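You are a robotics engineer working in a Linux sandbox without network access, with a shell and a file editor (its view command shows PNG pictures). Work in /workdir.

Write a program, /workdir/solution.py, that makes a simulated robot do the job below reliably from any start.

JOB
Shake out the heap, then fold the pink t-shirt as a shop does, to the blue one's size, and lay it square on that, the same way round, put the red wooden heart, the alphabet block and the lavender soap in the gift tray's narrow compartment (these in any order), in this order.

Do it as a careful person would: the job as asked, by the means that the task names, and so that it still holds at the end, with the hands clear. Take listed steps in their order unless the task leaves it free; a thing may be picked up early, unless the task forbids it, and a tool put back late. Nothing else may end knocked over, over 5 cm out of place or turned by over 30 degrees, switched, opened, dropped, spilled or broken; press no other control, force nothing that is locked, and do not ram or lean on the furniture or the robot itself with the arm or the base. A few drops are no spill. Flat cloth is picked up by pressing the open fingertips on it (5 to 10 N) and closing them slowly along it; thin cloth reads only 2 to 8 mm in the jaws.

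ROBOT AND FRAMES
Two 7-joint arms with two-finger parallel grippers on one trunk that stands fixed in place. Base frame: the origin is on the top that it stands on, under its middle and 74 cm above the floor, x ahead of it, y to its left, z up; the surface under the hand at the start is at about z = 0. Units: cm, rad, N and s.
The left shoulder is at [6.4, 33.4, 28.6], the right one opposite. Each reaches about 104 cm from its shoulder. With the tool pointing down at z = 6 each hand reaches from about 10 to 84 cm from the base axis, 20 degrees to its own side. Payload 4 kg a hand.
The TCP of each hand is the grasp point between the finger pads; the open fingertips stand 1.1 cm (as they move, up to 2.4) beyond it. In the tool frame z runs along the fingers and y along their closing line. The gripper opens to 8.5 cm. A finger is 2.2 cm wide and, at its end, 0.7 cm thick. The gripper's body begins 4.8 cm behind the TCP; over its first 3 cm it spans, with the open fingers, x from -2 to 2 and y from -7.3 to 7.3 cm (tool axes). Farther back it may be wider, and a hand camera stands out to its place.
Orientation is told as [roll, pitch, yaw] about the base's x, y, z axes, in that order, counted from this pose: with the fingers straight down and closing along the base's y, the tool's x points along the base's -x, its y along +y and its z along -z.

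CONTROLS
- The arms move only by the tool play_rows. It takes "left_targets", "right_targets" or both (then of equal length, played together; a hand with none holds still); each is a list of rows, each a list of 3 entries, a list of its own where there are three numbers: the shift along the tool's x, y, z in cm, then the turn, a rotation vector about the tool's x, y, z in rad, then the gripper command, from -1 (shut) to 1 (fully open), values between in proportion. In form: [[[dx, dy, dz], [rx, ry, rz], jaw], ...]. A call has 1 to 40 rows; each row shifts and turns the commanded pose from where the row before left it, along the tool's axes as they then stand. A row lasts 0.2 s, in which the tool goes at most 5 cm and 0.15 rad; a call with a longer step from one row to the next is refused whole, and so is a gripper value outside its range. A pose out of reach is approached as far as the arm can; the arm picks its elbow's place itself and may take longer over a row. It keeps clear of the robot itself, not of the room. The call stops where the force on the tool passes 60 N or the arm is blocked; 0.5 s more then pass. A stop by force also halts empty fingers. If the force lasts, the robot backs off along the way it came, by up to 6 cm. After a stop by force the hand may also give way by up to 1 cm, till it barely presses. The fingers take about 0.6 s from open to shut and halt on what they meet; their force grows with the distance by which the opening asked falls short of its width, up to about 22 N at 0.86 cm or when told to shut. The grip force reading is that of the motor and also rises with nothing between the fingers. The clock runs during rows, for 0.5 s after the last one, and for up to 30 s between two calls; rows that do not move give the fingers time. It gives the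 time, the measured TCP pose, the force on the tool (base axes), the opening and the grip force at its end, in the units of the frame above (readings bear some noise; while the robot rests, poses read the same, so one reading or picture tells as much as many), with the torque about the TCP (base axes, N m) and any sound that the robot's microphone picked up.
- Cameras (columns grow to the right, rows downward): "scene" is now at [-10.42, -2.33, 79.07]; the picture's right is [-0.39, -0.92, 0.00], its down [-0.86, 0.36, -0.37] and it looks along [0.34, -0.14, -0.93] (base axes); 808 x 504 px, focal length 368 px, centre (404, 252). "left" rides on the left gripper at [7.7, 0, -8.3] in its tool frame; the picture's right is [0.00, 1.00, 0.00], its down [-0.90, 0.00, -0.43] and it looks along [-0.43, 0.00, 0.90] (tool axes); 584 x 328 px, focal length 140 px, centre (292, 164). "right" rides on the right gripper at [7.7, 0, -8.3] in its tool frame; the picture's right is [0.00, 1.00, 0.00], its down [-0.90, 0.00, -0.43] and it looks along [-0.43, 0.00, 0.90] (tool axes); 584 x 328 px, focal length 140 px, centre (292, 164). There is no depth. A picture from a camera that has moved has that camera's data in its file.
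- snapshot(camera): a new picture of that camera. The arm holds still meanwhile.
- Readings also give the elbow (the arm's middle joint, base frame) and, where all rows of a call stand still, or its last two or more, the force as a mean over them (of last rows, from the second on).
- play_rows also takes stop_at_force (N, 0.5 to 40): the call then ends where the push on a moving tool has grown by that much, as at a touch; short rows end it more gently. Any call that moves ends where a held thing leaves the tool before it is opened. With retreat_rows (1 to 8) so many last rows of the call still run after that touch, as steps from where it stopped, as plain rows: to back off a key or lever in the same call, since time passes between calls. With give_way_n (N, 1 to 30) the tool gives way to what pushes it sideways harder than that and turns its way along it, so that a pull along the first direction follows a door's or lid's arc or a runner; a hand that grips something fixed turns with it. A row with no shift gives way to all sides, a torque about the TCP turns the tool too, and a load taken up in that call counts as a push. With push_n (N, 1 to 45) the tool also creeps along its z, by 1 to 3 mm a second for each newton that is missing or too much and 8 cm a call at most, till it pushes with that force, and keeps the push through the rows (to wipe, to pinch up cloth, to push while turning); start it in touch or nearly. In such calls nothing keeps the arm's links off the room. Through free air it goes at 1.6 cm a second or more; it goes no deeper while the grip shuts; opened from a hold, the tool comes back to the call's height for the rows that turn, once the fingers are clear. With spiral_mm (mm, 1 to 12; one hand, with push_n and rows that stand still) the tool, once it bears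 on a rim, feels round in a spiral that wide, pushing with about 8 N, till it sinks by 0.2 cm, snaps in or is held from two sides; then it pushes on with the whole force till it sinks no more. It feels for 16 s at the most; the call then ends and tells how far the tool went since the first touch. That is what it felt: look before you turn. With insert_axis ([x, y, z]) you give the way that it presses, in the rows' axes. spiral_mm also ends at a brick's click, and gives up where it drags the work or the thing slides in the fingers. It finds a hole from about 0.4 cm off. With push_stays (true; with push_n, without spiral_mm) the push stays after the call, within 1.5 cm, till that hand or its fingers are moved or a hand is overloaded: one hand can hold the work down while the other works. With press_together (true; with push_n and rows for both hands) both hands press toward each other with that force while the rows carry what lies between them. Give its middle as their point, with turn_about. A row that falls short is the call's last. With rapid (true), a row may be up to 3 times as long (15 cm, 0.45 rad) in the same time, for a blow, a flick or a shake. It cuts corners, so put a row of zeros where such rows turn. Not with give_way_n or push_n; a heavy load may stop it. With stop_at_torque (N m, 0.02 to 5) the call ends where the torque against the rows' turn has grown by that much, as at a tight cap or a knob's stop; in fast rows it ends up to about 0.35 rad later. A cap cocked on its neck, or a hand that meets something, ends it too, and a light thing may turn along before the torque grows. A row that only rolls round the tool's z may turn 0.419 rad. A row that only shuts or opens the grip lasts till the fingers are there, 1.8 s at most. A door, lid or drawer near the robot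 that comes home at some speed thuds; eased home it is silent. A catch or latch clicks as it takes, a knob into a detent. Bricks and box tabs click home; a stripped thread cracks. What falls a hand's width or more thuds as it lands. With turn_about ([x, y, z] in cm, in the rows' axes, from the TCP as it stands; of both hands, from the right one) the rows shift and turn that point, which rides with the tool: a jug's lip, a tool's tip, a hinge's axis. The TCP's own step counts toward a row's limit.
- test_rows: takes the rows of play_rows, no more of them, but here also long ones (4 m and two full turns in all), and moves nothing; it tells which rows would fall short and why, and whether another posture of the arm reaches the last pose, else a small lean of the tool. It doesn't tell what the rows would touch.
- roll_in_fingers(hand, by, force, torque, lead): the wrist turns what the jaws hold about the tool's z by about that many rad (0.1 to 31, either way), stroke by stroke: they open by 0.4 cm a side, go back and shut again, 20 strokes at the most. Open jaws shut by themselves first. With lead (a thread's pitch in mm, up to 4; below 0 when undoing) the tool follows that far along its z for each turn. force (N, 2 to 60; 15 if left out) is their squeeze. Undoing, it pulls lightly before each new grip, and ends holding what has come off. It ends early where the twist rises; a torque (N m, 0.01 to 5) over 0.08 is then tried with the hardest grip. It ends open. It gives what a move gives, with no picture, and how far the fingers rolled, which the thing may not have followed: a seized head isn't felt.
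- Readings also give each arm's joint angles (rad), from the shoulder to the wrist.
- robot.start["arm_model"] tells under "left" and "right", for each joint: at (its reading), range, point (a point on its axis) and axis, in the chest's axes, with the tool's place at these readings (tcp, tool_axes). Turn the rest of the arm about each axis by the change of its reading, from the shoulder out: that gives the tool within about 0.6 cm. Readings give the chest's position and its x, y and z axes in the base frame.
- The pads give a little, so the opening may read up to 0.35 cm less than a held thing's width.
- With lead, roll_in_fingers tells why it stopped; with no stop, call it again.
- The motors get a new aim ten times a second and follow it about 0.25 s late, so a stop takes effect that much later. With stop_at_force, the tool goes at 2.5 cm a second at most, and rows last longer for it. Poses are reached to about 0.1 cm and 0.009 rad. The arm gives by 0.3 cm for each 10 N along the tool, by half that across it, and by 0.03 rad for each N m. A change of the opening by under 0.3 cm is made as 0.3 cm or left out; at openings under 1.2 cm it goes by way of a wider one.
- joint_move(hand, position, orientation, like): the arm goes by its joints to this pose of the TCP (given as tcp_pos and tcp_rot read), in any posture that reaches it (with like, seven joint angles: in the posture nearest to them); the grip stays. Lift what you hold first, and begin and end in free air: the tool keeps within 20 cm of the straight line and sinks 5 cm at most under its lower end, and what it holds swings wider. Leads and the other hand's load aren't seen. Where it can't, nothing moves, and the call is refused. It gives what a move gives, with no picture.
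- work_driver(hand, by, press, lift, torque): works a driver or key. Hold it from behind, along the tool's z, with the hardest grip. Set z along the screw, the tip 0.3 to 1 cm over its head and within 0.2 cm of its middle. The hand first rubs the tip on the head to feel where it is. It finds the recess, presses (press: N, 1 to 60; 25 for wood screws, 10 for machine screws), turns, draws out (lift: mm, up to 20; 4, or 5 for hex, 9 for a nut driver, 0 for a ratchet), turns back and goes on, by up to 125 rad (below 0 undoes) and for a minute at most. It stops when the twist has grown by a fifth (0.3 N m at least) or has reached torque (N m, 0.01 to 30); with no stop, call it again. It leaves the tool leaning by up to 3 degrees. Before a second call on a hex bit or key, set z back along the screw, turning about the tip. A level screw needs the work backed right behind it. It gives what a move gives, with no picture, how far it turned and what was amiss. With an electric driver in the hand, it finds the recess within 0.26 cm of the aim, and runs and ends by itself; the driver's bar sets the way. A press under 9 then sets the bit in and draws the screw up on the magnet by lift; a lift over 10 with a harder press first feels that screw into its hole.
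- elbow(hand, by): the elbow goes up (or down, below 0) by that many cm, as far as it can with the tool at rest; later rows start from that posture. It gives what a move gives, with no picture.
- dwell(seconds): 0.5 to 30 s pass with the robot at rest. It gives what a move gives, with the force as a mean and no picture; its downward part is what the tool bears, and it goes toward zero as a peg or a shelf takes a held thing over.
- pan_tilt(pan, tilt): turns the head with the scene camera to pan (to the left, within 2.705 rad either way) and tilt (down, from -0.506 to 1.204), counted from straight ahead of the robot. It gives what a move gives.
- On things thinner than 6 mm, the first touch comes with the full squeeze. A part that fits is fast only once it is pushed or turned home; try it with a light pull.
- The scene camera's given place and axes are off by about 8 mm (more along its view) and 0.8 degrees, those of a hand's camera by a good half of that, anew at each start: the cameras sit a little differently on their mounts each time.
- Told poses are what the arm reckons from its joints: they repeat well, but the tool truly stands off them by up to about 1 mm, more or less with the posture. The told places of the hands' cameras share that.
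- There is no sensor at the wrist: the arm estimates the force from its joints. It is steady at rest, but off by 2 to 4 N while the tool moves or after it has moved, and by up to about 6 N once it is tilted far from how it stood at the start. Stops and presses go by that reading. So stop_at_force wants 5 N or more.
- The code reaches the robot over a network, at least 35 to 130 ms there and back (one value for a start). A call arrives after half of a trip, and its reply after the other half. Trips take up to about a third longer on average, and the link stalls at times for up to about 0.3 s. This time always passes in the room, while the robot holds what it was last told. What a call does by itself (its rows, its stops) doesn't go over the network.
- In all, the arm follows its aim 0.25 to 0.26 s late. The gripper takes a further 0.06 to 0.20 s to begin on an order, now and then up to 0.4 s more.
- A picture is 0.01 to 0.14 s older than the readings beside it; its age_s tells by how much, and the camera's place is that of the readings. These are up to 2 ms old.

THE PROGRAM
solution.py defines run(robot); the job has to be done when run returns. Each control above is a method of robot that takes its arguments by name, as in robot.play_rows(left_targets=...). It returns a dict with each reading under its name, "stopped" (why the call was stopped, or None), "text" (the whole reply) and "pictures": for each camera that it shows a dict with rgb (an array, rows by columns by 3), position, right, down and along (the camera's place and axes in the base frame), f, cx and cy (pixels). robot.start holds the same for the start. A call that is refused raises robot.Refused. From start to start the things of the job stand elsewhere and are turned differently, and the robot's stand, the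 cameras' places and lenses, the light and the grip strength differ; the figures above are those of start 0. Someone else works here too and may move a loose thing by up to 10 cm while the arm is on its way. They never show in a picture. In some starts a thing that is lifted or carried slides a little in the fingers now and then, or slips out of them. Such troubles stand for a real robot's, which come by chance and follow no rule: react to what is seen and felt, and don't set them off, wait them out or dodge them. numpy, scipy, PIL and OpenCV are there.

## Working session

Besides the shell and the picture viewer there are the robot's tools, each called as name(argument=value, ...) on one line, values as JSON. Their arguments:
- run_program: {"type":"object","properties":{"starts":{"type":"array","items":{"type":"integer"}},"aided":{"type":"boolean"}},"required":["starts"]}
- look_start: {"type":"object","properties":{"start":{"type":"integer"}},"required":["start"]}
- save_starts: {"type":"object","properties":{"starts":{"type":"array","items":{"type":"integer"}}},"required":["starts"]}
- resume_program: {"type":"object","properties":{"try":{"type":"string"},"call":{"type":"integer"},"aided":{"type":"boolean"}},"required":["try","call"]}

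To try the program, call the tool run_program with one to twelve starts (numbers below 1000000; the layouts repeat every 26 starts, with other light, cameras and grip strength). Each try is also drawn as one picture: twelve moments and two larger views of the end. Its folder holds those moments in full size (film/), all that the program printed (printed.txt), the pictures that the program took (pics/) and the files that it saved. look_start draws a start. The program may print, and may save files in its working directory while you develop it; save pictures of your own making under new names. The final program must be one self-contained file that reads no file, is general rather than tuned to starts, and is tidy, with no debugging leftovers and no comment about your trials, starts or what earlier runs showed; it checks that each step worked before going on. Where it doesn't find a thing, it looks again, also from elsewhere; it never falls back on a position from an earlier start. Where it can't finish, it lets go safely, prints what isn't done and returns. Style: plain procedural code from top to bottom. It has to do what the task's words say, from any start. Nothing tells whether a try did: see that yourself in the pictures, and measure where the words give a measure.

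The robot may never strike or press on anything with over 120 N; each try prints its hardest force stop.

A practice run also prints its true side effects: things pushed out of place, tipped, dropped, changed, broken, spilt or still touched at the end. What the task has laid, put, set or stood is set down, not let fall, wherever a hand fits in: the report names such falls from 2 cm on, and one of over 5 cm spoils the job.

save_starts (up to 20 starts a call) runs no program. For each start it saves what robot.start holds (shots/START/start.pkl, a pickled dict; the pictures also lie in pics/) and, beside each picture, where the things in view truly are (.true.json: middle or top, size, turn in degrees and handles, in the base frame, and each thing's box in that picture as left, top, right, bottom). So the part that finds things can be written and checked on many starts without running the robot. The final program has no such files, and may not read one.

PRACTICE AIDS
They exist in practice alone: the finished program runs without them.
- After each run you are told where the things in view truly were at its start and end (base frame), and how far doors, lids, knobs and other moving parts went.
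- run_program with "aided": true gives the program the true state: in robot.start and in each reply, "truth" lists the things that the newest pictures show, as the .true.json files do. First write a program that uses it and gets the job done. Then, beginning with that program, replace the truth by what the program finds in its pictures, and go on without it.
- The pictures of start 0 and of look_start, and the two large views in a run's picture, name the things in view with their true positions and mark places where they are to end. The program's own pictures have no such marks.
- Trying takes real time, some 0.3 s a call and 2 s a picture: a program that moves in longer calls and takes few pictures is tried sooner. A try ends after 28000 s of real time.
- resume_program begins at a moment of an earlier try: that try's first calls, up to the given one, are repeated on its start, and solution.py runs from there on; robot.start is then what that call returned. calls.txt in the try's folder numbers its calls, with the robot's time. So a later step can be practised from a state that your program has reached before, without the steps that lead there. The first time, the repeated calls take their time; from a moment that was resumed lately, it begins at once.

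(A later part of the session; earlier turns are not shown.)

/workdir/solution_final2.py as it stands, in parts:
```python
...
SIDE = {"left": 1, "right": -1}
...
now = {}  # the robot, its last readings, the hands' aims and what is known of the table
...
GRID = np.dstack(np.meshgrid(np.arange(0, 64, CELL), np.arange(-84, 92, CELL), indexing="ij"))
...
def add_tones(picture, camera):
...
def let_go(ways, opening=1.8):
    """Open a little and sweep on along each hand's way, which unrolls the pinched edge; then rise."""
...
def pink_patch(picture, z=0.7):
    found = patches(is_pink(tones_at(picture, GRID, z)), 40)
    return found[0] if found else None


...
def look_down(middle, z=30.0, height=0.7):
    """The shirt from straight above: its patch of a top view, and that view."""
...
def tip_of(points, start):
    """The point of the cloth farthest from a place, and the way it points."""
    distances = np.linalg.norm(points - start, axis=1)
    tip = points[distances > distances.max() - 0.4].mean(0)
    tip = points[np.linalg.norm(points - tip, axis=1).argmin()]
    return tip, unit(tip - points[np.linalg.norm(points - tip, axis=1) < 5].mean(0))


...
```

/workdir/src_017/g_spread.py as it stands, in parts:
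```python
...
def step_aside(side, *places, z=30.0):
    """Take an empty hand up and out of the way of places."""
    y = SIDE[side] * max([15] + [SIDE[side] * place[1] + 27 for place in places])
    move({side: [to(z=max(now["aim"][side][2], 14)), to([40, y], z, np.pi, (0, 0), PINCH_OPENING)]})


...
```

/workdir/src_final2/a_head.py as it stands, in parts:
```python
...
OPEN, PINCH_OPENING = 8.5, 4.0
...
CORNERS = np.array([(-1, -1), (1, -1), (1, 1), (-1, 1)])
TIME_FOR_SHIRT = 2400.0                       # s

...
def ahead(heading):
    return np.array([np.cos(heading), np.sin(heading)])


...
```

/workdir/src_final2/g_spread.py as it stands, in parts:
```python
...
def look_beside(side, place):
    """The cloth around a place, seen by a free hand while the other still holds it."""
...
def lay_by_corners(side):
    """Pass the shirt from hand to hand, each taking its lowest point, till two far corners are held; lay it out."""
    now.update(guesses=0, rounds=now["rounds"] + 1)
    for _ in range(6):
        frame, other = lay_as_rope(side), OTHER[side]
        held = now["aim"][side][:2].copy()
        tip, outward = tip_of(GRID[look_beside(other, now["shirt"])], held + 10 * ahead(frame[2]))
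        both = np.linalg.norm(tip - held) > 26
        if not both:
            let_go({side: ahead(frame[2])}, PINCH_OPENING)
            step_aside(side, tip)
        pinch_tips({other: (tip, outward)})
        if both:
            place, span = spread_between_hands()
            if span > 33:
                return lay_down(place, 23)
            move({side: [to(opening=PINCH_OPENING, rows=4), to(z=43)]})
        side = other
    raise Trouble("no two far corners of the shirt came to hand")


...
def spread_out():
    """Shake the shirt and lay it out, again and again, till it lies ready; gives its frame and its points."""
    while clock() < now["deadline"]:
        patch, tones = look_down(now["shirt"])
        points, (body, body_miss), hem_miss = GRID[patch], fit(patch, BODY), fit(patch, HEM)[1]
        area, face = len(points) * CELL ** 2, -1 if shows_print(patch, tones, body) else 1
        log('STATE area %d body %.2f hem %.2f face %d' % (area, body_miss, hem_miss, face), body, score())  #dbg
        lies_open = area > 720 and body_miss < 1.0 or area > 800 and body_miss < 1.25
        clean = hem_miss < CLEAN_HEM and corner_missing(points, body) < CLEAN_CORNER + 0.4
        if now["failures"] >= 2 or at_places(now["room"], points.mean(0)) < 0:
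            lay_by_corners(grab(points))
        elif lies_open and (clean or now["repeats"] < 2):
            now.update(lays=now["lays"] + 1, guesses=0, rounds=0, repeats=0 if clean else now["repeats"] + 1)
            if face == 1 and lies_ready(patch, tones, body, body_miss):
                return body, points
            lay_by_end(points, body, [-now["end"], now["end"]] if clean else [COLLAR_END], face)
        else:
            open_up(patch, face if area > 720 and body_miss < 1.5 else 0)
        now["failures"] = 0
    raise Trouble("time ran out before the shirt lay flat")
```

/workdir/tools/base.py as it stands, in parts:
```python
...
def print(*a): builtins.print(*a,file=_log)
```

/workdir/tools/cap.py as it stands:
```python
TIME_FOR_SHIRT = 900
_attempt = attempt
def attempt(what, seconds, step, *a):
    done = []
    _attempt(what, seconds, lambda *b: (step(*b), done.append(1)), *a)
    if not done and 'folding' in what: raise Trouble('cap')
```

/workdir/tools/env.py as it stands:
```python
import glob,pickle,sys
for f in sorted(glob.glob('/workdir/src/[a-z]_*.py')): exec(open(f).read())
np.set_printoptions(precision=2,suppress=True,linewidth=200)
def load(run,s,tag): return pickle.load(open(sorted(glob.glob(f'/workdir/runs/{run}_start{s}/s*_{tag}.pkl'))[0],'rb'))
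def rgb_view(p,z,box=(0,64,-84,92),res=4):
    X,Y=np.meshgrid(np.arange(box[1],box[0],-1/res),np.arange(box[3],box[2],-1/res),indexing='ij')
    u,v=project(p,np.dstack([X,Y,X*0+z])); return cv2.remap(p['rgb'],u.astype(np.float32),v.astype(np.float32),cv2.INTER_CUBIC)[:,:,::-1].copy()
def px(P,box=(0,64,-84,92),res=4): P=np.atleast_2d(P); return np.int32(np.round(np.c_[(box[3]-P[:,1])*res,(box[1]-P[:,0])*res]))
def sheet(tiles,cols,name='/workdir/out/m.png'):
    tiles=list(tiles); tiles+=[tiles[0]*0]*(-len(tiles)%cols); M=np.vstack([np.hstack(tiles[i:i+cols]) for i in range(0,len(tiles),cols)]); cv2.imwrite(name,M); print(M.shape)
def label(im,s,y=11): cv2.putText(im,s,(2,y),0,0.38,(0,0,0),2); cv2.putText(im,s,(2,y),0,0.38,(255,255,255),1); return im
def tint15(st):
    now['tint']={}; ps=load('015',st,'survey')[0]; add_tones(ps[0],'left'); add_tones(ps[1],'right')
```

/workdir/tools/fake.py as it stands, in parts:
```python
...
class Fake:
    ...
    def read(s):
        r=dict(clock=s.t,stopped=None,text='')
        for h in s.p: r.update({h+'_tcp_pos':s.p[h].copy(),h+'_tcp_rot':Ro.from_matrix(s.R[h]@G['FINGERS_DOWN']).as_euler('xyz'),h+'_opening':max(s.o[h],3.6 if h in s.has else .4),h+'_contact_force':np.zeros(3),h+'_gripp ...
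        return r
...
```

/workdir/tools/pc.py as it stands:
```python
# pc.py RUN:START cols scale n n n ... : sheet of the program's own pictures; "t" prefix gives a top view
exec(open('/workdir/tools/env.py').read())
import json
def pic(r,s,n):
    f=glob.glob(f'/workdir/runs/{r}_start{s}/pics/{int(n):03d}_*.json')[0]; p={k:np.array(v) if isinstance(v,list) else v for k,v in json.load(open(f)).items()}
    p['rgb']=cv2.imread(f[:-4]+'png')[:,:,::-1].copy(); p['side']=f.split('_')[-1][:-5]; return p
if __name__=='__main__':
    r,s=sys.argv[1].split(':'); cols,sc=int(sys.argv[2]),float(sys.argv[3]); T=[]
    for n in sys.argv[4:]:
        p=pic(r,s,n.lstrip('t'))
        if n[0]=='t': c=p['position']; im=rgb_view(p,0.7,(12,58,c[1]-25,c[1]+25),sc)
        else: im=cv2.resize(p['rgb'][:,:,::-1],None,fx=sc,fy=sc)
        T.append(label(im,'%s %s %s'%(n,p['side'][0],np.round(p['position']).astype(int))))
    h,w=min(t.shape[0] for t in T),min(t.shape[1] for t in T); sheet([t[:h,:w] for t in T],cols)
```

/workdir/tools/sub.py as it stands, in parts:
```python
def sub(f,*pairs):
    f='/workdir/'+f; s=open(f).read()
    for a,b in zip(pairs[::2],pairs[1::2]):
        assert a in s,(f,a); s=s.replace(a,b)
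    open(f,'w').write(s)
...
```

View /workdir/out/m.png

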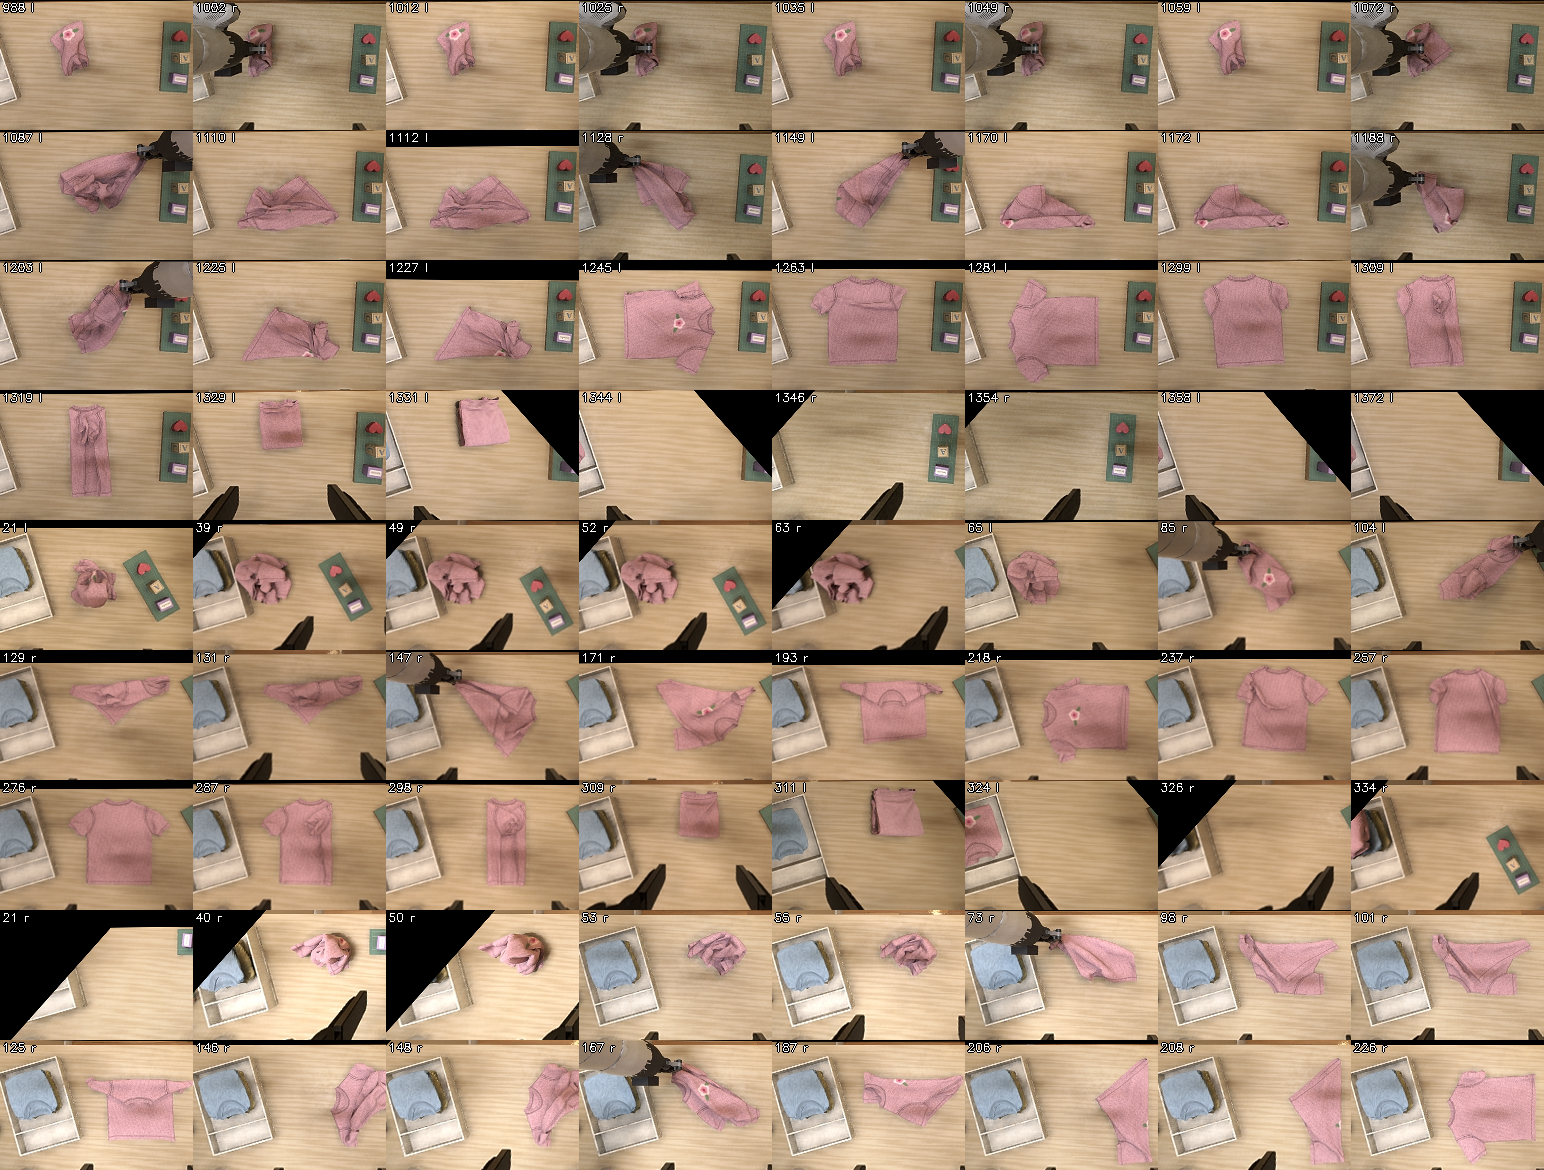

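```bash
cd /workdir; ls runs/045_start226/pics | grep png | sort -n | awk -F_ '$1>=930 && $1<=1090' | tr '\n' ' '; echo; grep -n snapshot runs/045_start226/calls.txt | sed -n '1,400p' | awk -F'[: ]' '$2>=880 && $2<=1040 {printf "%s(%s) ",$2,$3}'; echo; sed -n 925,975p runs/045_start226/calls.txt | tr '\n' ';'
```

```text
935_left.png 941_left.png 948_right.png 951_right.png 954_right.png 959_right.png 965_left.png 972_right.png 975_right.png 978_right.png 982_right.png 988_left.png 995_right.png 999_right.png 1002_right.png 1006_right.png 1012_left.png 1019_right.png 1022_right.png 1025_right.png 1029_right.png 1035_left.png 1043_right.png 1046_right.png 1049_right.png 1053_right.png 1059_left.png 1066_right.png 1069_right.png 1072_right.png 1076_right.png 1083_left.png 1084_left.png 1087_left.png 1089_left.png 
884(1670.9) 887(1677.2) 890(1683.6) 894(1693.0) 900(1703.4) 907(1723.3) 910(1729.6) 913(1735.3) 917(1744.2) 923(1753.1) 930(1773.1) 933(1779.4) 936(1785.8) 940(1795.1) 946(1804.4) 953(1819.5) 956(1825.7) 959(1832.0) 963(1841.2) 969(1850.8) 976(1870.6) 979(1876.8) 982(1882.8) 986(1891.8) 992(1900.3) 999(1915.6) 1002(1922.0) 1005(1927.4) 1009(1934.6) 1016(1948.1) 1017(1948.3) 1020(1956.4) 1022(1958.6) 
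925 1756.8 s play_rows;926 1764.7 s play_rows;927 1766.4 s play_rows;928 1769.6 s play_rows;929 1773.0 s play_rows;930 1773.1 s snapshot;931 1775.9 s play_rows;932 1779.3 s play_rows;933 1779.4 s snapshot;934 1783.1 s play_rows;935 1785.7 s play_rows;936 1785.8 s snapshot;937 1789.2 s play_rows;938 1791.7 s play_rows;939 1794.9 s play_rows;940 1795.1 s snapshot;941 1796.5 s play_rows;942 1797.4 s play_rows;943 1799.5 s play_rows;944 1800.6 s play_rows;945 1804.2 s play_rows;946 1804.4 s snapshot;947 1805.6 s play_rows;948 1808.2 s play_rows;949 1811.1 s play_rows;950 1812.7 s play_rows;951 1815.9 s play_rows;952 1819.3 s play_rows;953 1819.5 s snapshot;954 1822.2 s play_rows;955 1825.6 s play_rows;956 1825.7 s snapshot;957 1829.2 s play_rows;958 1831.8 s play_rows;959 1832.0 s snapshot;960 1835.2 s play_rows;961 1837.8 s play_rows;962 1841.1 s play_rows;963 1841.2 s snapshot;964 1842.7 s play_rows;965 1843.5 s play_rows;966 1846.0 s play_rows;967 1847.0 s play_rows;968 1850.6 s play_rows;969 1850.8 s snapshot;970 1852.0 s play_rows;971 1854.6 s play_rows;972 1862.3 s play_rows;973 1863.8 s play_rows;974 1867.1 s play_rows;975 1870.4 s play_rows;
```

```bash
cd /workdir; python3 tools/pc.py 045:226 3 0.8 972 975 978 982 1006 1076; cat > tools/wad.py <<'E'
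__name__='x'; exec(open('/workdir/tools/pc.py').read())
run,s='045','226'; num=lambda f:int(f.split('/')[-1].split('_')[0])
fs=sorted(glob.glob(f'/workdir/runs/{run}_start{s}/pics/*.json'),key=num); now['tint']={}
for side in SIDE: p=pic(run,s,[num(f) for f in fs if side in f][1]); add_tones(p,side)
for n in (954,959,978,982,1002,1006,1072,1076):
    p=pic(run,s,n); add_tones(p,p['side']); m=pink_patch(p); P=GRID[m] if m is not None else np.zeros((1,2))
    print(n,p['position'].round(1),len(P)/16,P.mean(0),P.min(0),P.max(0))
E
python3 tools/wad.py
```

```text
(524, 1401, 3)
954 [42.  -1.5 40.8] 75.3125 [36.2  15.89] [30.5  10.25] [42.25 21.  ]
959 [29.  24.5 18.7] 190.625 [44.48 14.12] [33.  7.] [53.75 22.75]
978 [42.  -1.4 40.7] 66.4375 [35.89 16.59] [30.75 11.75] [41.5 21. ]
982 [30.9 25.2 18.8] 198.5 [43.68 13.95] [32.    7.25] [53.25 22.5 ]
1002 [42.  -1.5 40.8] 67.0 [35.71 16.65] [30.75 11.75] [40.75 21.  ]
1006 [31.2 25.4 18.6] 204.8125 [43.63 13.64] [32.   6.5] [53.   22.25]
1072 [42.  -1.4 40.6] 201.6875 [40.71 13.01] [30.5   3.25] [51.25 21.5 ]
1076 [47.9  2.7 18.5] 259.5625 [40.75 14.58] [29.25  4.5 ] [51.75 22.25]
```

View /workdir/out/m.png

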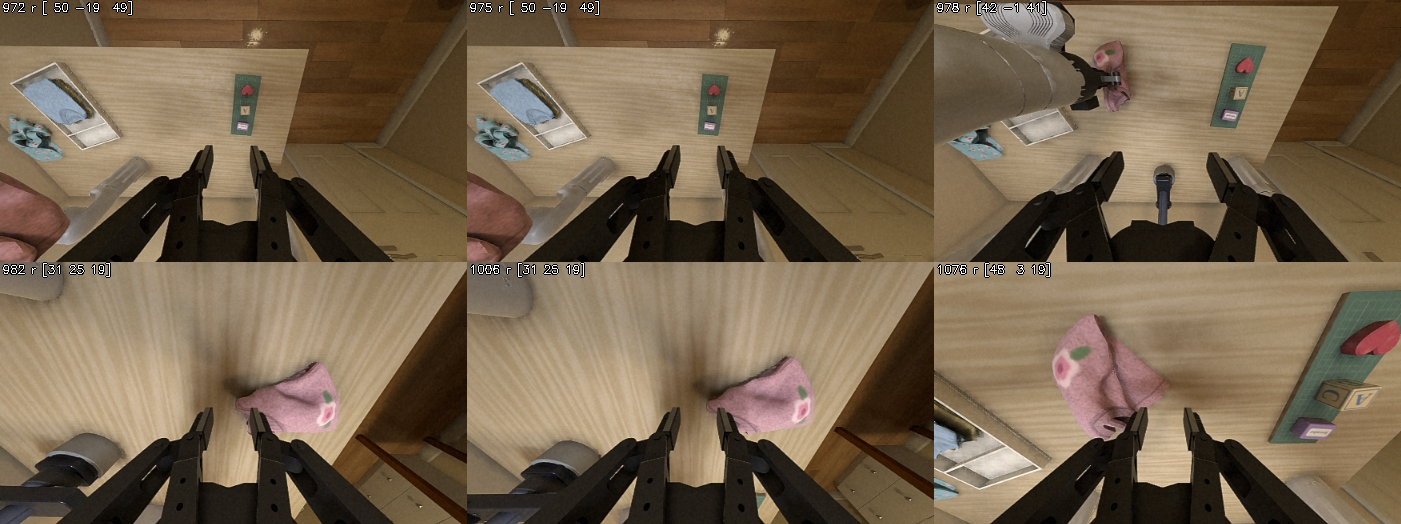

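```bash
cd /workdir; python3 - <<'E'
exec(open('/workdir/tools/sub.py').read())
sub('src/g_spread.py','''        tip, outward = tip_of(GRID[look_beside(other, now["shirt"])], held + 10 * ahead(frame[2]))
''','''        beyond = held + 10 * ahead(frame[2])
        tip, outward = tip_of(GRID[look_beside(other, now["shirt"])], beyond)
''','''            let_go({side: ahead(frame[2])}, PINCH_OPENING)
            step_aside(side, tip)
''','''            let_go({side: ahead(frame[2])}, PINCH_OPENING)
            tip, outward = tip_of(GRID[look_down(now["shirt"])[0]], beyond)
            step_aside(side, tip)
''','if now["failures"] >= 2 or','if now["failures"] % 3 == 2 or')
sub('src/a_head.py','TIME_FOR_SHIRT = 2400.0','TIME_FOR_SHIRT = 3000.0')
E
cat tools/fk.sh; tools/build.sh tools/cap.py; timeout 500 bash tools/fk.sh 1 2>&1 | tail -8 | cut -c1-200
```

```text
f() { python3 tools/fake.py $1 2>&1 | grep -E "place|pair|TROUBLE|Error|overlap|clock" | sed -E 's/^\[[0-9 ]+\] //; s/\[ *[-0-9.]+ +[-0-9.]+ +[-0-9.]+ +[-0-9.]+ +([-0-9.]+) +([-0-9.]+) +[-0-9.]+ *\]/(\1,\2)/g; s/pair//; s/tilt/t/; s/overlap/ov/' | tr '\n' '|' | cut -c1-300 | sed "s/^/$1 /"; echo; }
export -f f; echo $@ | tr ' ' '\n' | xargs -P2 -I{} bash -c "f {} > /tmp/fk_{}.txt"; for l in $@; do cat /tmp/fk_$l.txt; done | grep .
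1672 solution.py
1 place [20.4 -1.   0. ] 0.0| 0.07 (0.,0.) (0.,0.) t 0.0| 0.07 (0.,0.) (0.,0.) t 0.0| 0.19 (0.,0.1) (0.,-0.1) t 0.0| 0.19 (0.,0.1) (0.,-0.1) t 0.0|clock 364|
```

```bash
cd /workdir; python3 tools/final.py; diff solution_final2.py solution.py; grep -n -i -E "dbg|truth|pickle|open\(|log\(" solution.py | grep -v "np.log" | head; cp solution.py solution_final3.py; rm -rf src_final3; cp -r src src_final3
```

```text
unused top set()
undefined set()
1579 lines
24c24
< TIME_FOR_SHIRT = 2400.0                       # s
---
> TIME_FOR_SHIRT = 3000.0                       # s
991c991,992
<         tip, outward = tip_of(GRID[look_beside(other, now["shirt"])], held + 10 * ahead(frame[2]))
---
>         beyond = held + 10 * ahead(frame[2])
>         tip, outward = tip_of(GRID[look_beside(other, now["shirt"])], beyond)
994a996
>             tip, outward = tip_of(GRID[look_down(now["shirt"])[0]], beyond)
1099c1101
<         if now["failures"] >= 2 or at_places(now["room"], points.mean(0)) < 0:
---
>         if now["failures"] % 3 == 2 or at_places(now["room"], points.mean(0)) < 0:
1370,1371c1372,1373
<         purple = (rosy > 0.17) & (warm < -0.03) & ~ndimage.binary_dilation(mask & (warm > 0.08), iterations=6)
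<         mask = ndimage.binary_closing(purple, np.ones((9, 9)))
---
>         near_red = ndimage.binary_dilation((rosy > 0.55) & (warm > 0.08), iterations=6)
>         mask = ndimage.binary_closing((rosy > 0.17) & (warm < 0.3 * rosy - 0.05) & ~near_red, np.ones((9, 9)))
```

run_program(starts=[232,233,234,235,236,237,238,239,240,241,242,243], aided=false)

```text
start 232: the program ran to its end; ended at 713 s after 378 calls; force stops 0; side effects: none; picture: runs/046_start232/film.png
truly, at the start (base frame, cm): pink baby t-shirt middle [36.3, 1.5, 3.0], its own corners (two of the hem, then the upper outer ends) [[37.8, -1.3, 0.1], [31.5, -3.8, 0.2], [28.6, -1.9, 0.1], [42.5, 6.8, 0.2]], the middle of its top edge [32.7, 0.3, 3.4], 22% lying open; red wooden heart middle [35.0, -26.4, 1.7], turned 92.0 degrees; gift tray's narrow compartment top [24.1, 28.6, 0.5], turned 111.0 degrees; alphabet block middle [27.2, -26.6, 2.6], turned 98.0 degrees; lavender soap middle [19.6, -26.8, 1.9], turned 87.0 degrees; small green board middle [27.2, -26.6, 0.4], turned 92.0 degrees
truly, at the end (base frame, cm): pink baby t-shirt middle [40.5, 34.8, 6.0], its own corners (two of the hem, then the upper outer ends) [[34.4, 27.1, 5.4], [30.8, 36.2, 5.9], [36.0, 38.3, 6.0], [42.2, 30.7, 5.5]], the middle of its top edge [33.6, 31.3, 5.8], 26% lying open; red wooden heart middle [26.6, 22.6, 1.4], turned 22.0 degrees; gift tray's narrow compartment top [24.1, 28.6, 0.5], turned 111.0 degrees; alphabet block middle [21.5, 34.5, 2.3], turned 21.0 degrees; lavender soap middle [24.8, 28.7, 1.6], turned -158.0 degrees; folded blue baby t-shirt middle [39.1, 34.6, 3.5], turned 112.0 degrees; folded yellow baby t-shirt middle [38.7, 33.9, 1.5], turned 111.0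 degrees; white gift tray middle [35.1, 32.8, 1.3], turned 111.0 degrees; small green board middle [27.2, -26.8, 0.4], turned 92.0 degrees

start 233: the program ran to its end; ended at 1241 s after 660 calls; force stops 0; side effects: none; picture: runs/046_start233/film.png
truly, at the start (base frame, cm): pink baby t-shirt middle [29.7, 10.4, 3.0], its own corners (two of the hem, then the upper outer ends) [[28.2, 13.3, 0.1], [34.5, 15.8, 0.2], [37.4, 13.9, 0.1], [23.5, 5.2, 0.1]], the middle of its top edge [33.3, 11.7, 3.4], 22% lying open; red wooden heart middle [19.1, -18.7, 1.7], turned -85.0 degrees; gift tray's narrow compartment top [21.8, 42.8, 0.5], turned 111.0 degrees; alphabet block middle [26.9, -18.0, 2.6], turned -79.0 degrees; lavender soap middle [34.4, -17.4, 1.9], turned -90.0 degrees; small green board middle [26.9, -18.0, 0.4], turned -85.0 degrees
truly, at the end (base frame, cm): pink baby t-shirt middle [38.4, 49.1, 6.0], its own corners (two of the hem, then the upper outer ends) [[31.2, 42.6, 5.8], [30.4, 48.5, 6.2], [37.1, 45.3, 6.2], [35.3, 51.9, 6.5]], the middle of its top edge [30.4, 45.8, 6.3], 27% lying open; red wooden heart middle [24.3, 37.1, 1.4], turned 23.0 degrees; gift tray's narrow compartment top [21.8, 42.8, 0.5], turned 111.0 degrees; alphabet block middle [19.7, 49.0, 2.3], turned 21.0 degrees; lavender soap middle [22.0, 42.9, 1.6], turned 22.0 degrees; small green board middle [26.5, -18.1, 0.4], turned -85.0 degrees; folded blue baby t-shirt middle [36.9, 48.6, 3.5], turned 111.0 degrees; folded yellow baby t-shirt middle [36.4, 48.0, 1.5], turned 110.0 degrees; white gift tray middle [32.8, 46.9, 1.3], turned 111.0 degrees

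start 234: the program ran to its end; ended at 574 s after 304 calls; force stops 0; side effects: none; picture: runs/046_start234/film.png
truly, at the start (base frame, cm): pink baby t-shirt middle [16.9, -55.7, 3.4], its own corners (two of the hem, then the upper outer ends) [[21.4, -51.5, 0.2], [18.5, -53.4, 0.2], [8.5, -51.1, 0.6], [21.1, -64.6, 0.1]], the middle of its top edge [9.2, -60.6, 0.8], 23% lying open; red wooden heart middle [50.1, -32.4, 1.7], turned 88.0 degrees; gift tray's narrow compartment top [23.6, 22.1, 0.5], turned 91.0 degrees; alphabet block middle [42.4, -32.2, 2.6], turned 94.0 degrees; lavender soap middle [34.8, -32.0, 1.9], turned 83.0 degrees; small green board middle [42.4, -32.2, 0.4], turned 88.0 degrees; folded blue baby t-shirt middle [39.7, 22.5, 3.5], turned 92.0 degrees; folded yellow baby t-shirt middle [39.1, 22.5, 1.5], turned 91.0 degrees; white gift tray middle [35.4, 22.3, 1.3], turned 91.0 degrees
truly, at the end (base frame, cm): pink baby t-shirt middle [41.6, 22.2, 5.9], its own corners (two of the hem, then the upper outer ends) [[33.4, 20.5, 5.4], [33.7, 24.4, 5.4], [41.1, 19.3, 5.8], [40.9, 25.0, 7.1]], the middle of its top edge [33.0, 21.2, 5.5], 27% lying open; red wooden heart middle [23.7, 15.6, 1.4], turned 2.0 degrees; gift tray's narrow compartment top [23.6, 22.1, 0.5], turned 91.0 degrees; alphabet block middle [23.1, 28.5, 2.3], turned 1.0 degrees; lavender soap middle [23.7, 22.0, 1.6], turned 1.0 degrees; folded blue baby t-shirt middle [39.7, 22.5, 3.5], turned 92.0 degrees; folded yellow baby t-shirt middle [39.1, 22.5, 1.5], turned 91.0 degrees; white gift tray middle [35.4, 22.3, 1.3], turned 91.0 degrees; small green board middle [42.3, -32.3, 0.4], turned 88.0 degrees

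start 235: the program ran to its end; ended at 498 s after 253 calls; force stops 0; side effects: none; picture: runs/046_start235/film.png
truly, at the start (base frame, cm): pink baby t-shirt middle [29.6, 0.7, 3.4], its own corners (two of the hem, then the upper outer ends) [[25.7, 5.5, 0.2], [27.4, 2.4, 0.2], [24.5, -7.3, 0.6], [38.6, 4.4, 0.1]], the middle of its top edge [33.9, -7.3, 0.8], 23% lying open; red wooden heart middle [37.5, -19.0, 1.7], turned 86.0 degrees; gift tray's narrow compartment top [17.6, 36.6, 0.5], turned 94.0 degrees; alphabet block middle [29.8, -18.4, 2.6], turned 92.0 degrees; lavender soap middle [22.2, -17.9, 1.9], turned 81.0 degrees; small green board middle [29.8, -18.4, 0.4], turned 86.0 degrees
truly, at the end (base frame, cm): pink baby t-shirt middle [35.1, 38.0, 6.1], its own corners (two of the hem, then the upper outer ends) [[26.8, 35.7, 5.6], [27.8, 40.3, 6.3], [32.5, 41.3, 7.2], [34.0, 33.7, 5.6]], the middle of its top edge [26.8, 38.8, 6.5], 25% lying open; red wooden heart middle [18.1, 29.7, 1.4], turned 5.0 degrees; gift tray's narrow compartment top [17.6, 36.6, 0.5], turned 94.0 degrees; alphabet block middle [17.2, 40.8, 2.3], turned -87.0 degrees; lavender soap middle [17.8, 35.7, 1.6], turned 16.0 degrees; folded blue baby t-shirt middle [33.7, 37.8, 3.5], turned 94.0 degrees; folded yellow baby t-shirt middle [33.1, 37.6, 1.5], turned 93.0 degrees; small green board middle [29.9, -18.5, 0.4], turned 86.0 degrees; white gift tray middle [29.4, 37.4, 1.3], turned 94.0 degrees

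start 236: the program ran to its end; ended at 560 s after 286 calls; force stops 0; side effects: none; picture: runs/046_start236/film.png
truly, at the start (base frame, cm): pink baby t-shirt middle [28.6, -57.6, 3.4], its own corners (two of the hem, then the upper outer ends) [[34.3, -55.6, 0.2], [30.9, -56.2, 0.2], [22.6, -50.2, 0.6], [29.0, -67.5, 0.1]], the middle of its top edge [19.6, -59.1, 0.8], 23% lying open; red wooden heart middle [19.4, -37.3, 1.7], turned -84.0 degrees; gift tray's narrow compartment top [27.0, 14.0, 0.5], turned 104.0 degrees; alphabet block middle [27.1, -36.6, 2.6], turned -78.0 degrees; lavender soap middle [34.7, -35.8, 1.9], turned -89.0 degrees; folded blue baby t-shirt middle [42.6, 18.0, 3.5], turned 104.0 degrees; small green board middle [27.1, -36.6, 0.4], turned -84.0 degrees; folded yellow baby t-shirt middle [42.1, 17.3, 1.5], turned 103.0 degrees; white gift tray middle [38.5, 16.8, 1.3], turned 104.0 degrees
truly, at the end (base frame, cm): pink baby t-shirt middle [43.7, 18.3, 6.0], its own corners (two of the hem, then the upper outer ends) [[38.1, 14.5, 5.2], [35.5, 19.4, 4.9], [43.1, 13.6, 6.0], [40.3, 21.5, 7.2]], the middle of its top edge [35.6, 16.6, 5.0], 26% lying open; red wooden heart middle [28.9, 7.8, 1.4], turned 15.0 degrees; gift tray's narrow compartment top [27.0, 14.0, 0.5], turned 104.0 degrees; alphabet block middle [25.6, 20.4, 2.3], turned 14.0 degrees; lavender soap middle [27.2, 14.0, 1.6], turned 14.0 degrees; folded blue baby t-shirt middle [42.6, 18.0, 3.5], turned 104.0 degrees; folded yellow baby t-shirt middle [42.1, 17.3, 1.5], turned 103.0 degrees; white gift tray middle [38.5, 16.8, 1.3], turned 104.0 degrees; small green board middle [27.3, -36.4, 0.4], turned -85.0 degrees

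start 237: the program ran to its end; ended at 720 s after 382 calls; force stops 0; side effects: none; picture: runs/046_start237/film.png
truly, at the start (base frame, cm): pink baby t-shirt middle [30.0, -42.6, 3.4], its own corners (two of the hem, then the upper outer ends) [[33.2, -37.4, 0.2], [31.0, -40.0, 0.2], [20.7, -40.5, 0.6], [36.5, -50.0, 0.1]], the middle of its top edge [23.9, -49.4, 0.8], 23% lying open; red wooden heart middle [32.8, -21.0, 1.7], turned -91.0 degrees; gift tray's narrow compartment top [24.2, 34.3, 0.5], turned 110.0 degrees; alphabet block middle [40.5, -21.2, 2.6], turned -85.0 degrees; lavender soap middle [48.1, -21.3, 1.9], turned -96.0 degrees; small green board middle [40.5, -21.2, 0.4], turned -91.0 degrees
truly, at the end (base frame, cm): pink baby t-shirt middle [39.8, 39.7, 5.9], its own corners (two of the hem, then the upper outer ends) [[34.0, 30.5, 5.4], [32.1, 38.6, 5.3], [39.9, 36.0, 5.3], [36.9, 42.0, 6.5]], the middle of its top edge [32.1, 37.4, 5.5], 28% lying open; red wooden heart middle [26.7, 28.3, 1.4], turned -160.0 degrees; gift tray's narrow compartment top [24.2, 34.3, 0.5], turned 110.0 degrees; alphabet block middle [22.4, 40.4, 2.3], turned -69.0 degrees; lavender soap middle [24.5, 34.5, 1.6], turned -160.0 degrees; folded blue baby t-shirt middle [39.4, 39.9, 3.5], turned 110.0 degrees; small green board middle [40.3, -20.8, 0.4], turned -91.0 degrees; folded yellow baby t-shirt middle [38.9, 39.3, 1.5], turned 109.0 degrees; white gift tray middle [35.3, 38.3, 1.3], turned 110.0 degrees

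start 238: the program ran to its end; ended at 454 s after 224 calls; force stops 0; side effects: none; picture: runs/046_start238/film.png
truly, at the start (base frame, cm): pink baby t-shirt middle [18.7, -47.8, 3.4], its own corners (two of the hem, then the upper outer ends) [[23.8, -44.4, 0.2], [20.7, -45.9, 0.2], [11.2, -42.0, 0.6], [21.5, -57.3, 0.1]], the middle of its top edge [10.4, -51.5, 0.8], 23% lying open; red wooden heart middle [30.0, -33.1, 1.7], turned -15.0 degrees; gift tray's narrow compartment top [27.2, 39.5, 0.5], turned 80.0 degrees; alphabet block middle [32.0, -25.6, 2.6], turned -9.0 degrees; lavender soap middle [33.9, -18.2, 1.9], turned -20.0 degrees; small green board middle [32.0, -25.6, 0.4], turned -15.0 degrees
truly, at the end (base frame, cm): pink baby t-shirt middle [43.9, 36.5, 5.9], its own corners (two of the hem, then the upper outer ends) [[34.0, 34.0, 6.0], [35.7, 44.3, 5.7], [44.3, 33.4, 5.4], [42.1, 38.7, 5.6]], the middle of its top edge [36.0, 37.3, 6.0], 29% lying open; red wooden heart middle [26.2, 32.9, 1.4], turned -24.0 degrees; gift tray's narrow compartment top [27.2, 39.5, 0.5], turned 80.0 degrees; alphabet block middle [28.5, 46.1, 2.3], turned 80.0 degrees; lavender soap middle [27.4, 39.8, 1.6], turned -10.0 degrees; folded blue baby t-shirt middle [43.2, 37.0, 3.5], turned 81.0 degrees; folded yellow baby t-shirt middle [42.8, 37.8, 1.5], turned 80.0 degrees; small green board middle [31.9, -25.3, 0.4], turned -15.0 degrees; white gift tray middle [38.9, 37.5, 1.3], turned 80.0 degrees

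start 239: the program ran to its end; ended at 553 s after 280 calls; force stops 0; side effects: none; picture: runs/046_start239/film.png
truly, at the start (base frame, cm): pink baby t-shirt middle [36.3, 6.5, 3.0], its own corners (two of the hem, then the upper outer ends) [[37.8, 3.7, 0.1], [31.5, 1.2, 0.2], [28.6, 3.1, 0.1], [42.5, 11.8, 0.2]], the middle of its top edge [32.7, 5.3, 3.4], 22% lying open; red wooden heart middle [29.0, -21.1, 1.7], turned -84.0 degrees; gift tray's narrow compartment top [21.9, 39.2, 0.5], turned 107.0 degrees; alphabet block middle [36.7, -20.3, 2.6], turned -78.0 degrees; lavender soap middle [44.2, -19.5, 1.9], turned -89.0 degrees; small green board middle [36.7, -20.3, 0.4], turned -84.0 degrees
truly, at the end (base frame, cm): pink baby t-shirt middle [38.6, 44.1, 5.9], its own corners (two of the hem, then the upper outer ends) [[33.8, 38.6, 6.3], [32.0, 49.2, 5.8], [38.2, 40.0, 6.4], [33.6, 43.2, 6.0]], the middle of its top edge [30.9, 42.3, 4.9], 29% lying open; red wooden heart middle [23.7, 32.7, 1.4], turned -162.0 degrees; gift tray's narrow compartment top [21.9, 39.2, 0.5], turned 107.0 degrees; alphabet block middle [19.9, 45.4, 2.3], turned 16.0 degrees; lavender soap middle [21.9, 38.9, 1.6], turned -162.0 degrees; small green board middle [36.7, -20.9, 0.4], turned -84.0 degrees; folded blue baby t-shirt middle [37.3, 44.2, 3.5], turned 108.0 degrees; folded yellow baby t-shirt middle [36.8, 43.5, 1.5], turned 107.0 degrees; white gift tray middle [33.2, 42.7, 1.3], turned 107.0 degrees

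start 240: the program ran to its end; ended at 588 s after 311 calls; force stops 1, the hardest at 60 N; side effects: none; picture: runs/046_start240/film.png
truly, at the start (base frame, cm): pink baby t-shirt middle [16.3, -46.7, 3.4], its own corners (two of the hem, then the upper outer ends) [[20.5, -42.2, 0.2], [17.8, -44.3, 0.2], [7.7, -42.7, 0.6], [21.2, -55.3, 0.1]], the middle of its top edge [9.0, -52.1, 0.8], 23% lying open; red wooden heart middle [43.0, -26.1, 1.7], turned -161.0 degrees; gift tray's narrow compartment top [22.8, 32.6, 0.5], turned 98.0 degrees; alphabet block middle [45.5, -33.4, 2.6], turned -155.0 degrees; lavender soap middle [48.0, -40.6, 1.9], turned -166.0 degrees; small green board middle [45.5, -33.4, 0.4], turned -161.0 degrees
truly, at the end (base frame, cm): pink baby t-shirt middle [39.4, 35.0, 5.9], its own corners (two of the hem, then the upper outer ends) [[32.1, 30.2, 5.4], [30.6, 37.0, 5.4], [38.6, 31.2, 5.7], [38.1, 36.9, 6.8]], the middle of its top edge [30.8, 35.0, 5.6], 28% lying open; red wooden heart middle [23.7, 25.3, 1.4], turned -152.0 degrees; gift tray's narrow compartment top [22.8, 32.1, 0.5], turned 99.0 degrees; alphabet block middle [21.8, 38.3, 2.3], turned -172.0 degrees; lavender soap middle [22.8, 31.6, 1.6], turned -172.0 degrees; folded blue baby t-shirt middle [38.7, 34.7, 3.5], turned 99.0 degrees; folded yellow baby t-shirt middle [38.2, 34.1, 1.5], turned 98.0 degrees; small green board middle [45.3, -33.7, 0.4], turned -161.0 degrees; white gift tray middle [34.5, 33.9, 1.3], turned 99.0 degrees

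start 241: the program ran to its end; ended at 513 s after 272 calls; force stops 0; side effects: none; picture: runs/046_start241/film.png
truly, at the start (base frame, cm): pink baby t-shirt middle [36.3, 6.6, 3.0], its own corners (two of the hem, then the upper outer ends) [[37.8, 3.7, 0.1], [31.5, 1.2, 0.2], [28.6, 3.1, 0.1], [42.5, 11.8, 0.2]], the middle of its top edge [32.7, 5.3, 3.4], 22% lying open; red wooden heart middle [43.1, -27.9, 1.7], turned -25.0 degrees; gift tray's narrow compartment top [21.1, 40.6, 0.5], turned 91.0 degrees; alphabet block middle [46.3, -20.9, 2.6], turned -19.0 degrees; lavender soap middle [49.4, -14.0, 1.9], turned -30.0 degrees; small green board middle [46.3, -20.9, 0.4], turned -25.0 degrees
truly, at the end (base frame, cm): pink baby t-shirt middle [38.3, 40.7, 5.9], its own corners (two of the hem, then the upper outer ends) [[30.3, 38.1, 5.6], [31.0, 44.9, 6.5], [36.5, 36.2, 6.1], [35.3, 43.8, 6.4]], the middle of its top edge [29.9, 40.3, 5.6], 27% lying open; red wooden heart middle [21.2, 35.2, 1.4], turned -23.0 degrees; gift tray's narrow compartment top [21.1, 40.6, 0.5], turned 91.0 degrees; alphabet block middle [21.0, 46.9, 2.3], turned 0.0 degrees; lavender soap middle [21.7, 42.1, 1.6], turned 0.0 degrees; small green board middle [46.0, -21.1, 0.4], turned -24.0 degrees; folded blue baby t-shirt middle [37.2, 40.9, 3.5], turned 91.0 degrees; folded yellow baby t-shirt middle [36.7, 40.9, 1.5], turned 90.0 degrees; white gift tray middle [32.9, 40.7, 1.3], turned 91.0 degrees

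start 242: the program ran to its end; ended at 813 s after 438 calls; force stops 0; side effects: none; picture: runs/046_start242/film.png
truly, at the start (base frame, cm): pink baby t-shirt middle [19.3, -21.9, 3.4], its own corners (two of the hem, then the upper outer ends) [[24.2, -18.2, 0.2], [21.1, -19.8, 0.2], [11.4, -16.4, 0.6], [22.6, -31.1, 0.1]], the middle of its top edge [11.1, -25.9, 0.8], 24% lying open; red wooden heart middle [47.0, -15.8, 1.7], turned 19.0 degrees; gift tray's narrow compartment top [26.7, 53.0, 0.5], turned 82.0 degrees; alphabet block middle [44.4, -8.4, 2.6], turned 25.0 degrees; lavender soap middle [41.9, -1.3, 1.9], turned 14.0 degrees; small green board middle [44.4, -8.4, 0.4], turned 19.0 degrees; folded blue baby t-shirt middle [42.7, 51.0, 3.5], turned 82.0 degrees; folded yellow baby t-shirt middle [42.3, 51.6, 1.5], turned 82.0 degrees
truly, at the end (base frame, cm): pink baby t-shirt middle [44.3, 51.2, 6.0], its own corners (two of the hem, then the upper outer ends) [[35.2, 48.6, 5.7], [37.3, 55.5, 5.8], [42.4, 50.6, 5.8], [43.2, 55.1, 7.7]], the middle of its top edge [36.4, 52.1, 5.7], 26% lying open; red wooden heart middle [26.0, 46.9, 1.4], turned -8.0 degrees; gift tray's narrow compartment top [26.7, 53.0, 0.5], turned 82.0 degrees; alphabet block middle [28.0, 59.7, 2.3], turned 82.0 degrees; lavender soap middle [26.8, 53.3, 1.6], turned -8.0 degrees; small green board middle [44.9, -8.9, 0.4], turned 20.0 degrees; folded blue baby t-shirt middle [42.7, 51.0, 3.5], turned 82.0 degrees; folded yellow baby t-shirt middle [42.3, 51.6, 1.5], turned 82.0 degrees; white gift tray middle [38.4, 51.4, 1.3], turned 82.0 degrees

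start 243: the program ran to its end; ended at 799 s after 414 calls; force stops 0; side effects: none; picture: runs/046_start243/film.png
truly, at the start (base frame, cm): pink baby t-shirt middle [29.9, -36.5, 3.4], its own corners (two of the hem, then the upper outer ends) [[35.2, -33.4, 0.2], [31.9, -34.7, 0.2], [22.7, -30.3, 0.6], [32.1, -46.1, 0.1]], the middle of its top edge [21.3, -39.7, 0.8], 24% lying open; red wooden heart middle [31.7, -20.8, 1.7], turned 21.0 degrees; gift tray's narrow compartment top [25.1, 42.2, 0.5], turned 77.0 degrees; alphabet block middle [28.9, -13.6, 2.6], turned 27.0 degrees; lavender soap middle [26.2, -6.5, 1.9], turned 16.0 degrees; small green board middle [28.9, -13.6, 0.4], turned 21.0 degrees
truly, at the end (base frame, cm): pink baby t-shirt middle [41.3, 38.0, 6.0], its own corners (two of the hem, then the upper outer ends) [[33.2, 36.4, 5.6], [34.0, 43.9, 5.3], [42.6, 39.9, 5.5], [38.2, 34.5, 5.9]], the middle of its top edge [33.4, 40.1, 5.6], 27% lying open; red wooden heart middle [23.4, 36.1, 1.4], turned -173.0 degrees; gift tray's narrow compartment top [25.1, 42.2, 0.5], turned 76.0 degrees; alphabet block middle [26.8, 48.7, 2.3], turned 75.0 degrees; lavender soap middle [24.6, 42.6, 1.6], turned -14.0 degrees; folded blue baby t-shirt middle [40.8, 38.6, 3.5], turned 77.0 degrees; folded yellow baby t-shirt middle [40.4, 39.5, 1.5], turned 76.0 degrees; white gift tray middle [36.6, 39.4, 1.3], turned 76.0 degrees; small green board middle [29.1, -13.7, 0.4], turned 20.0 degrees
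```

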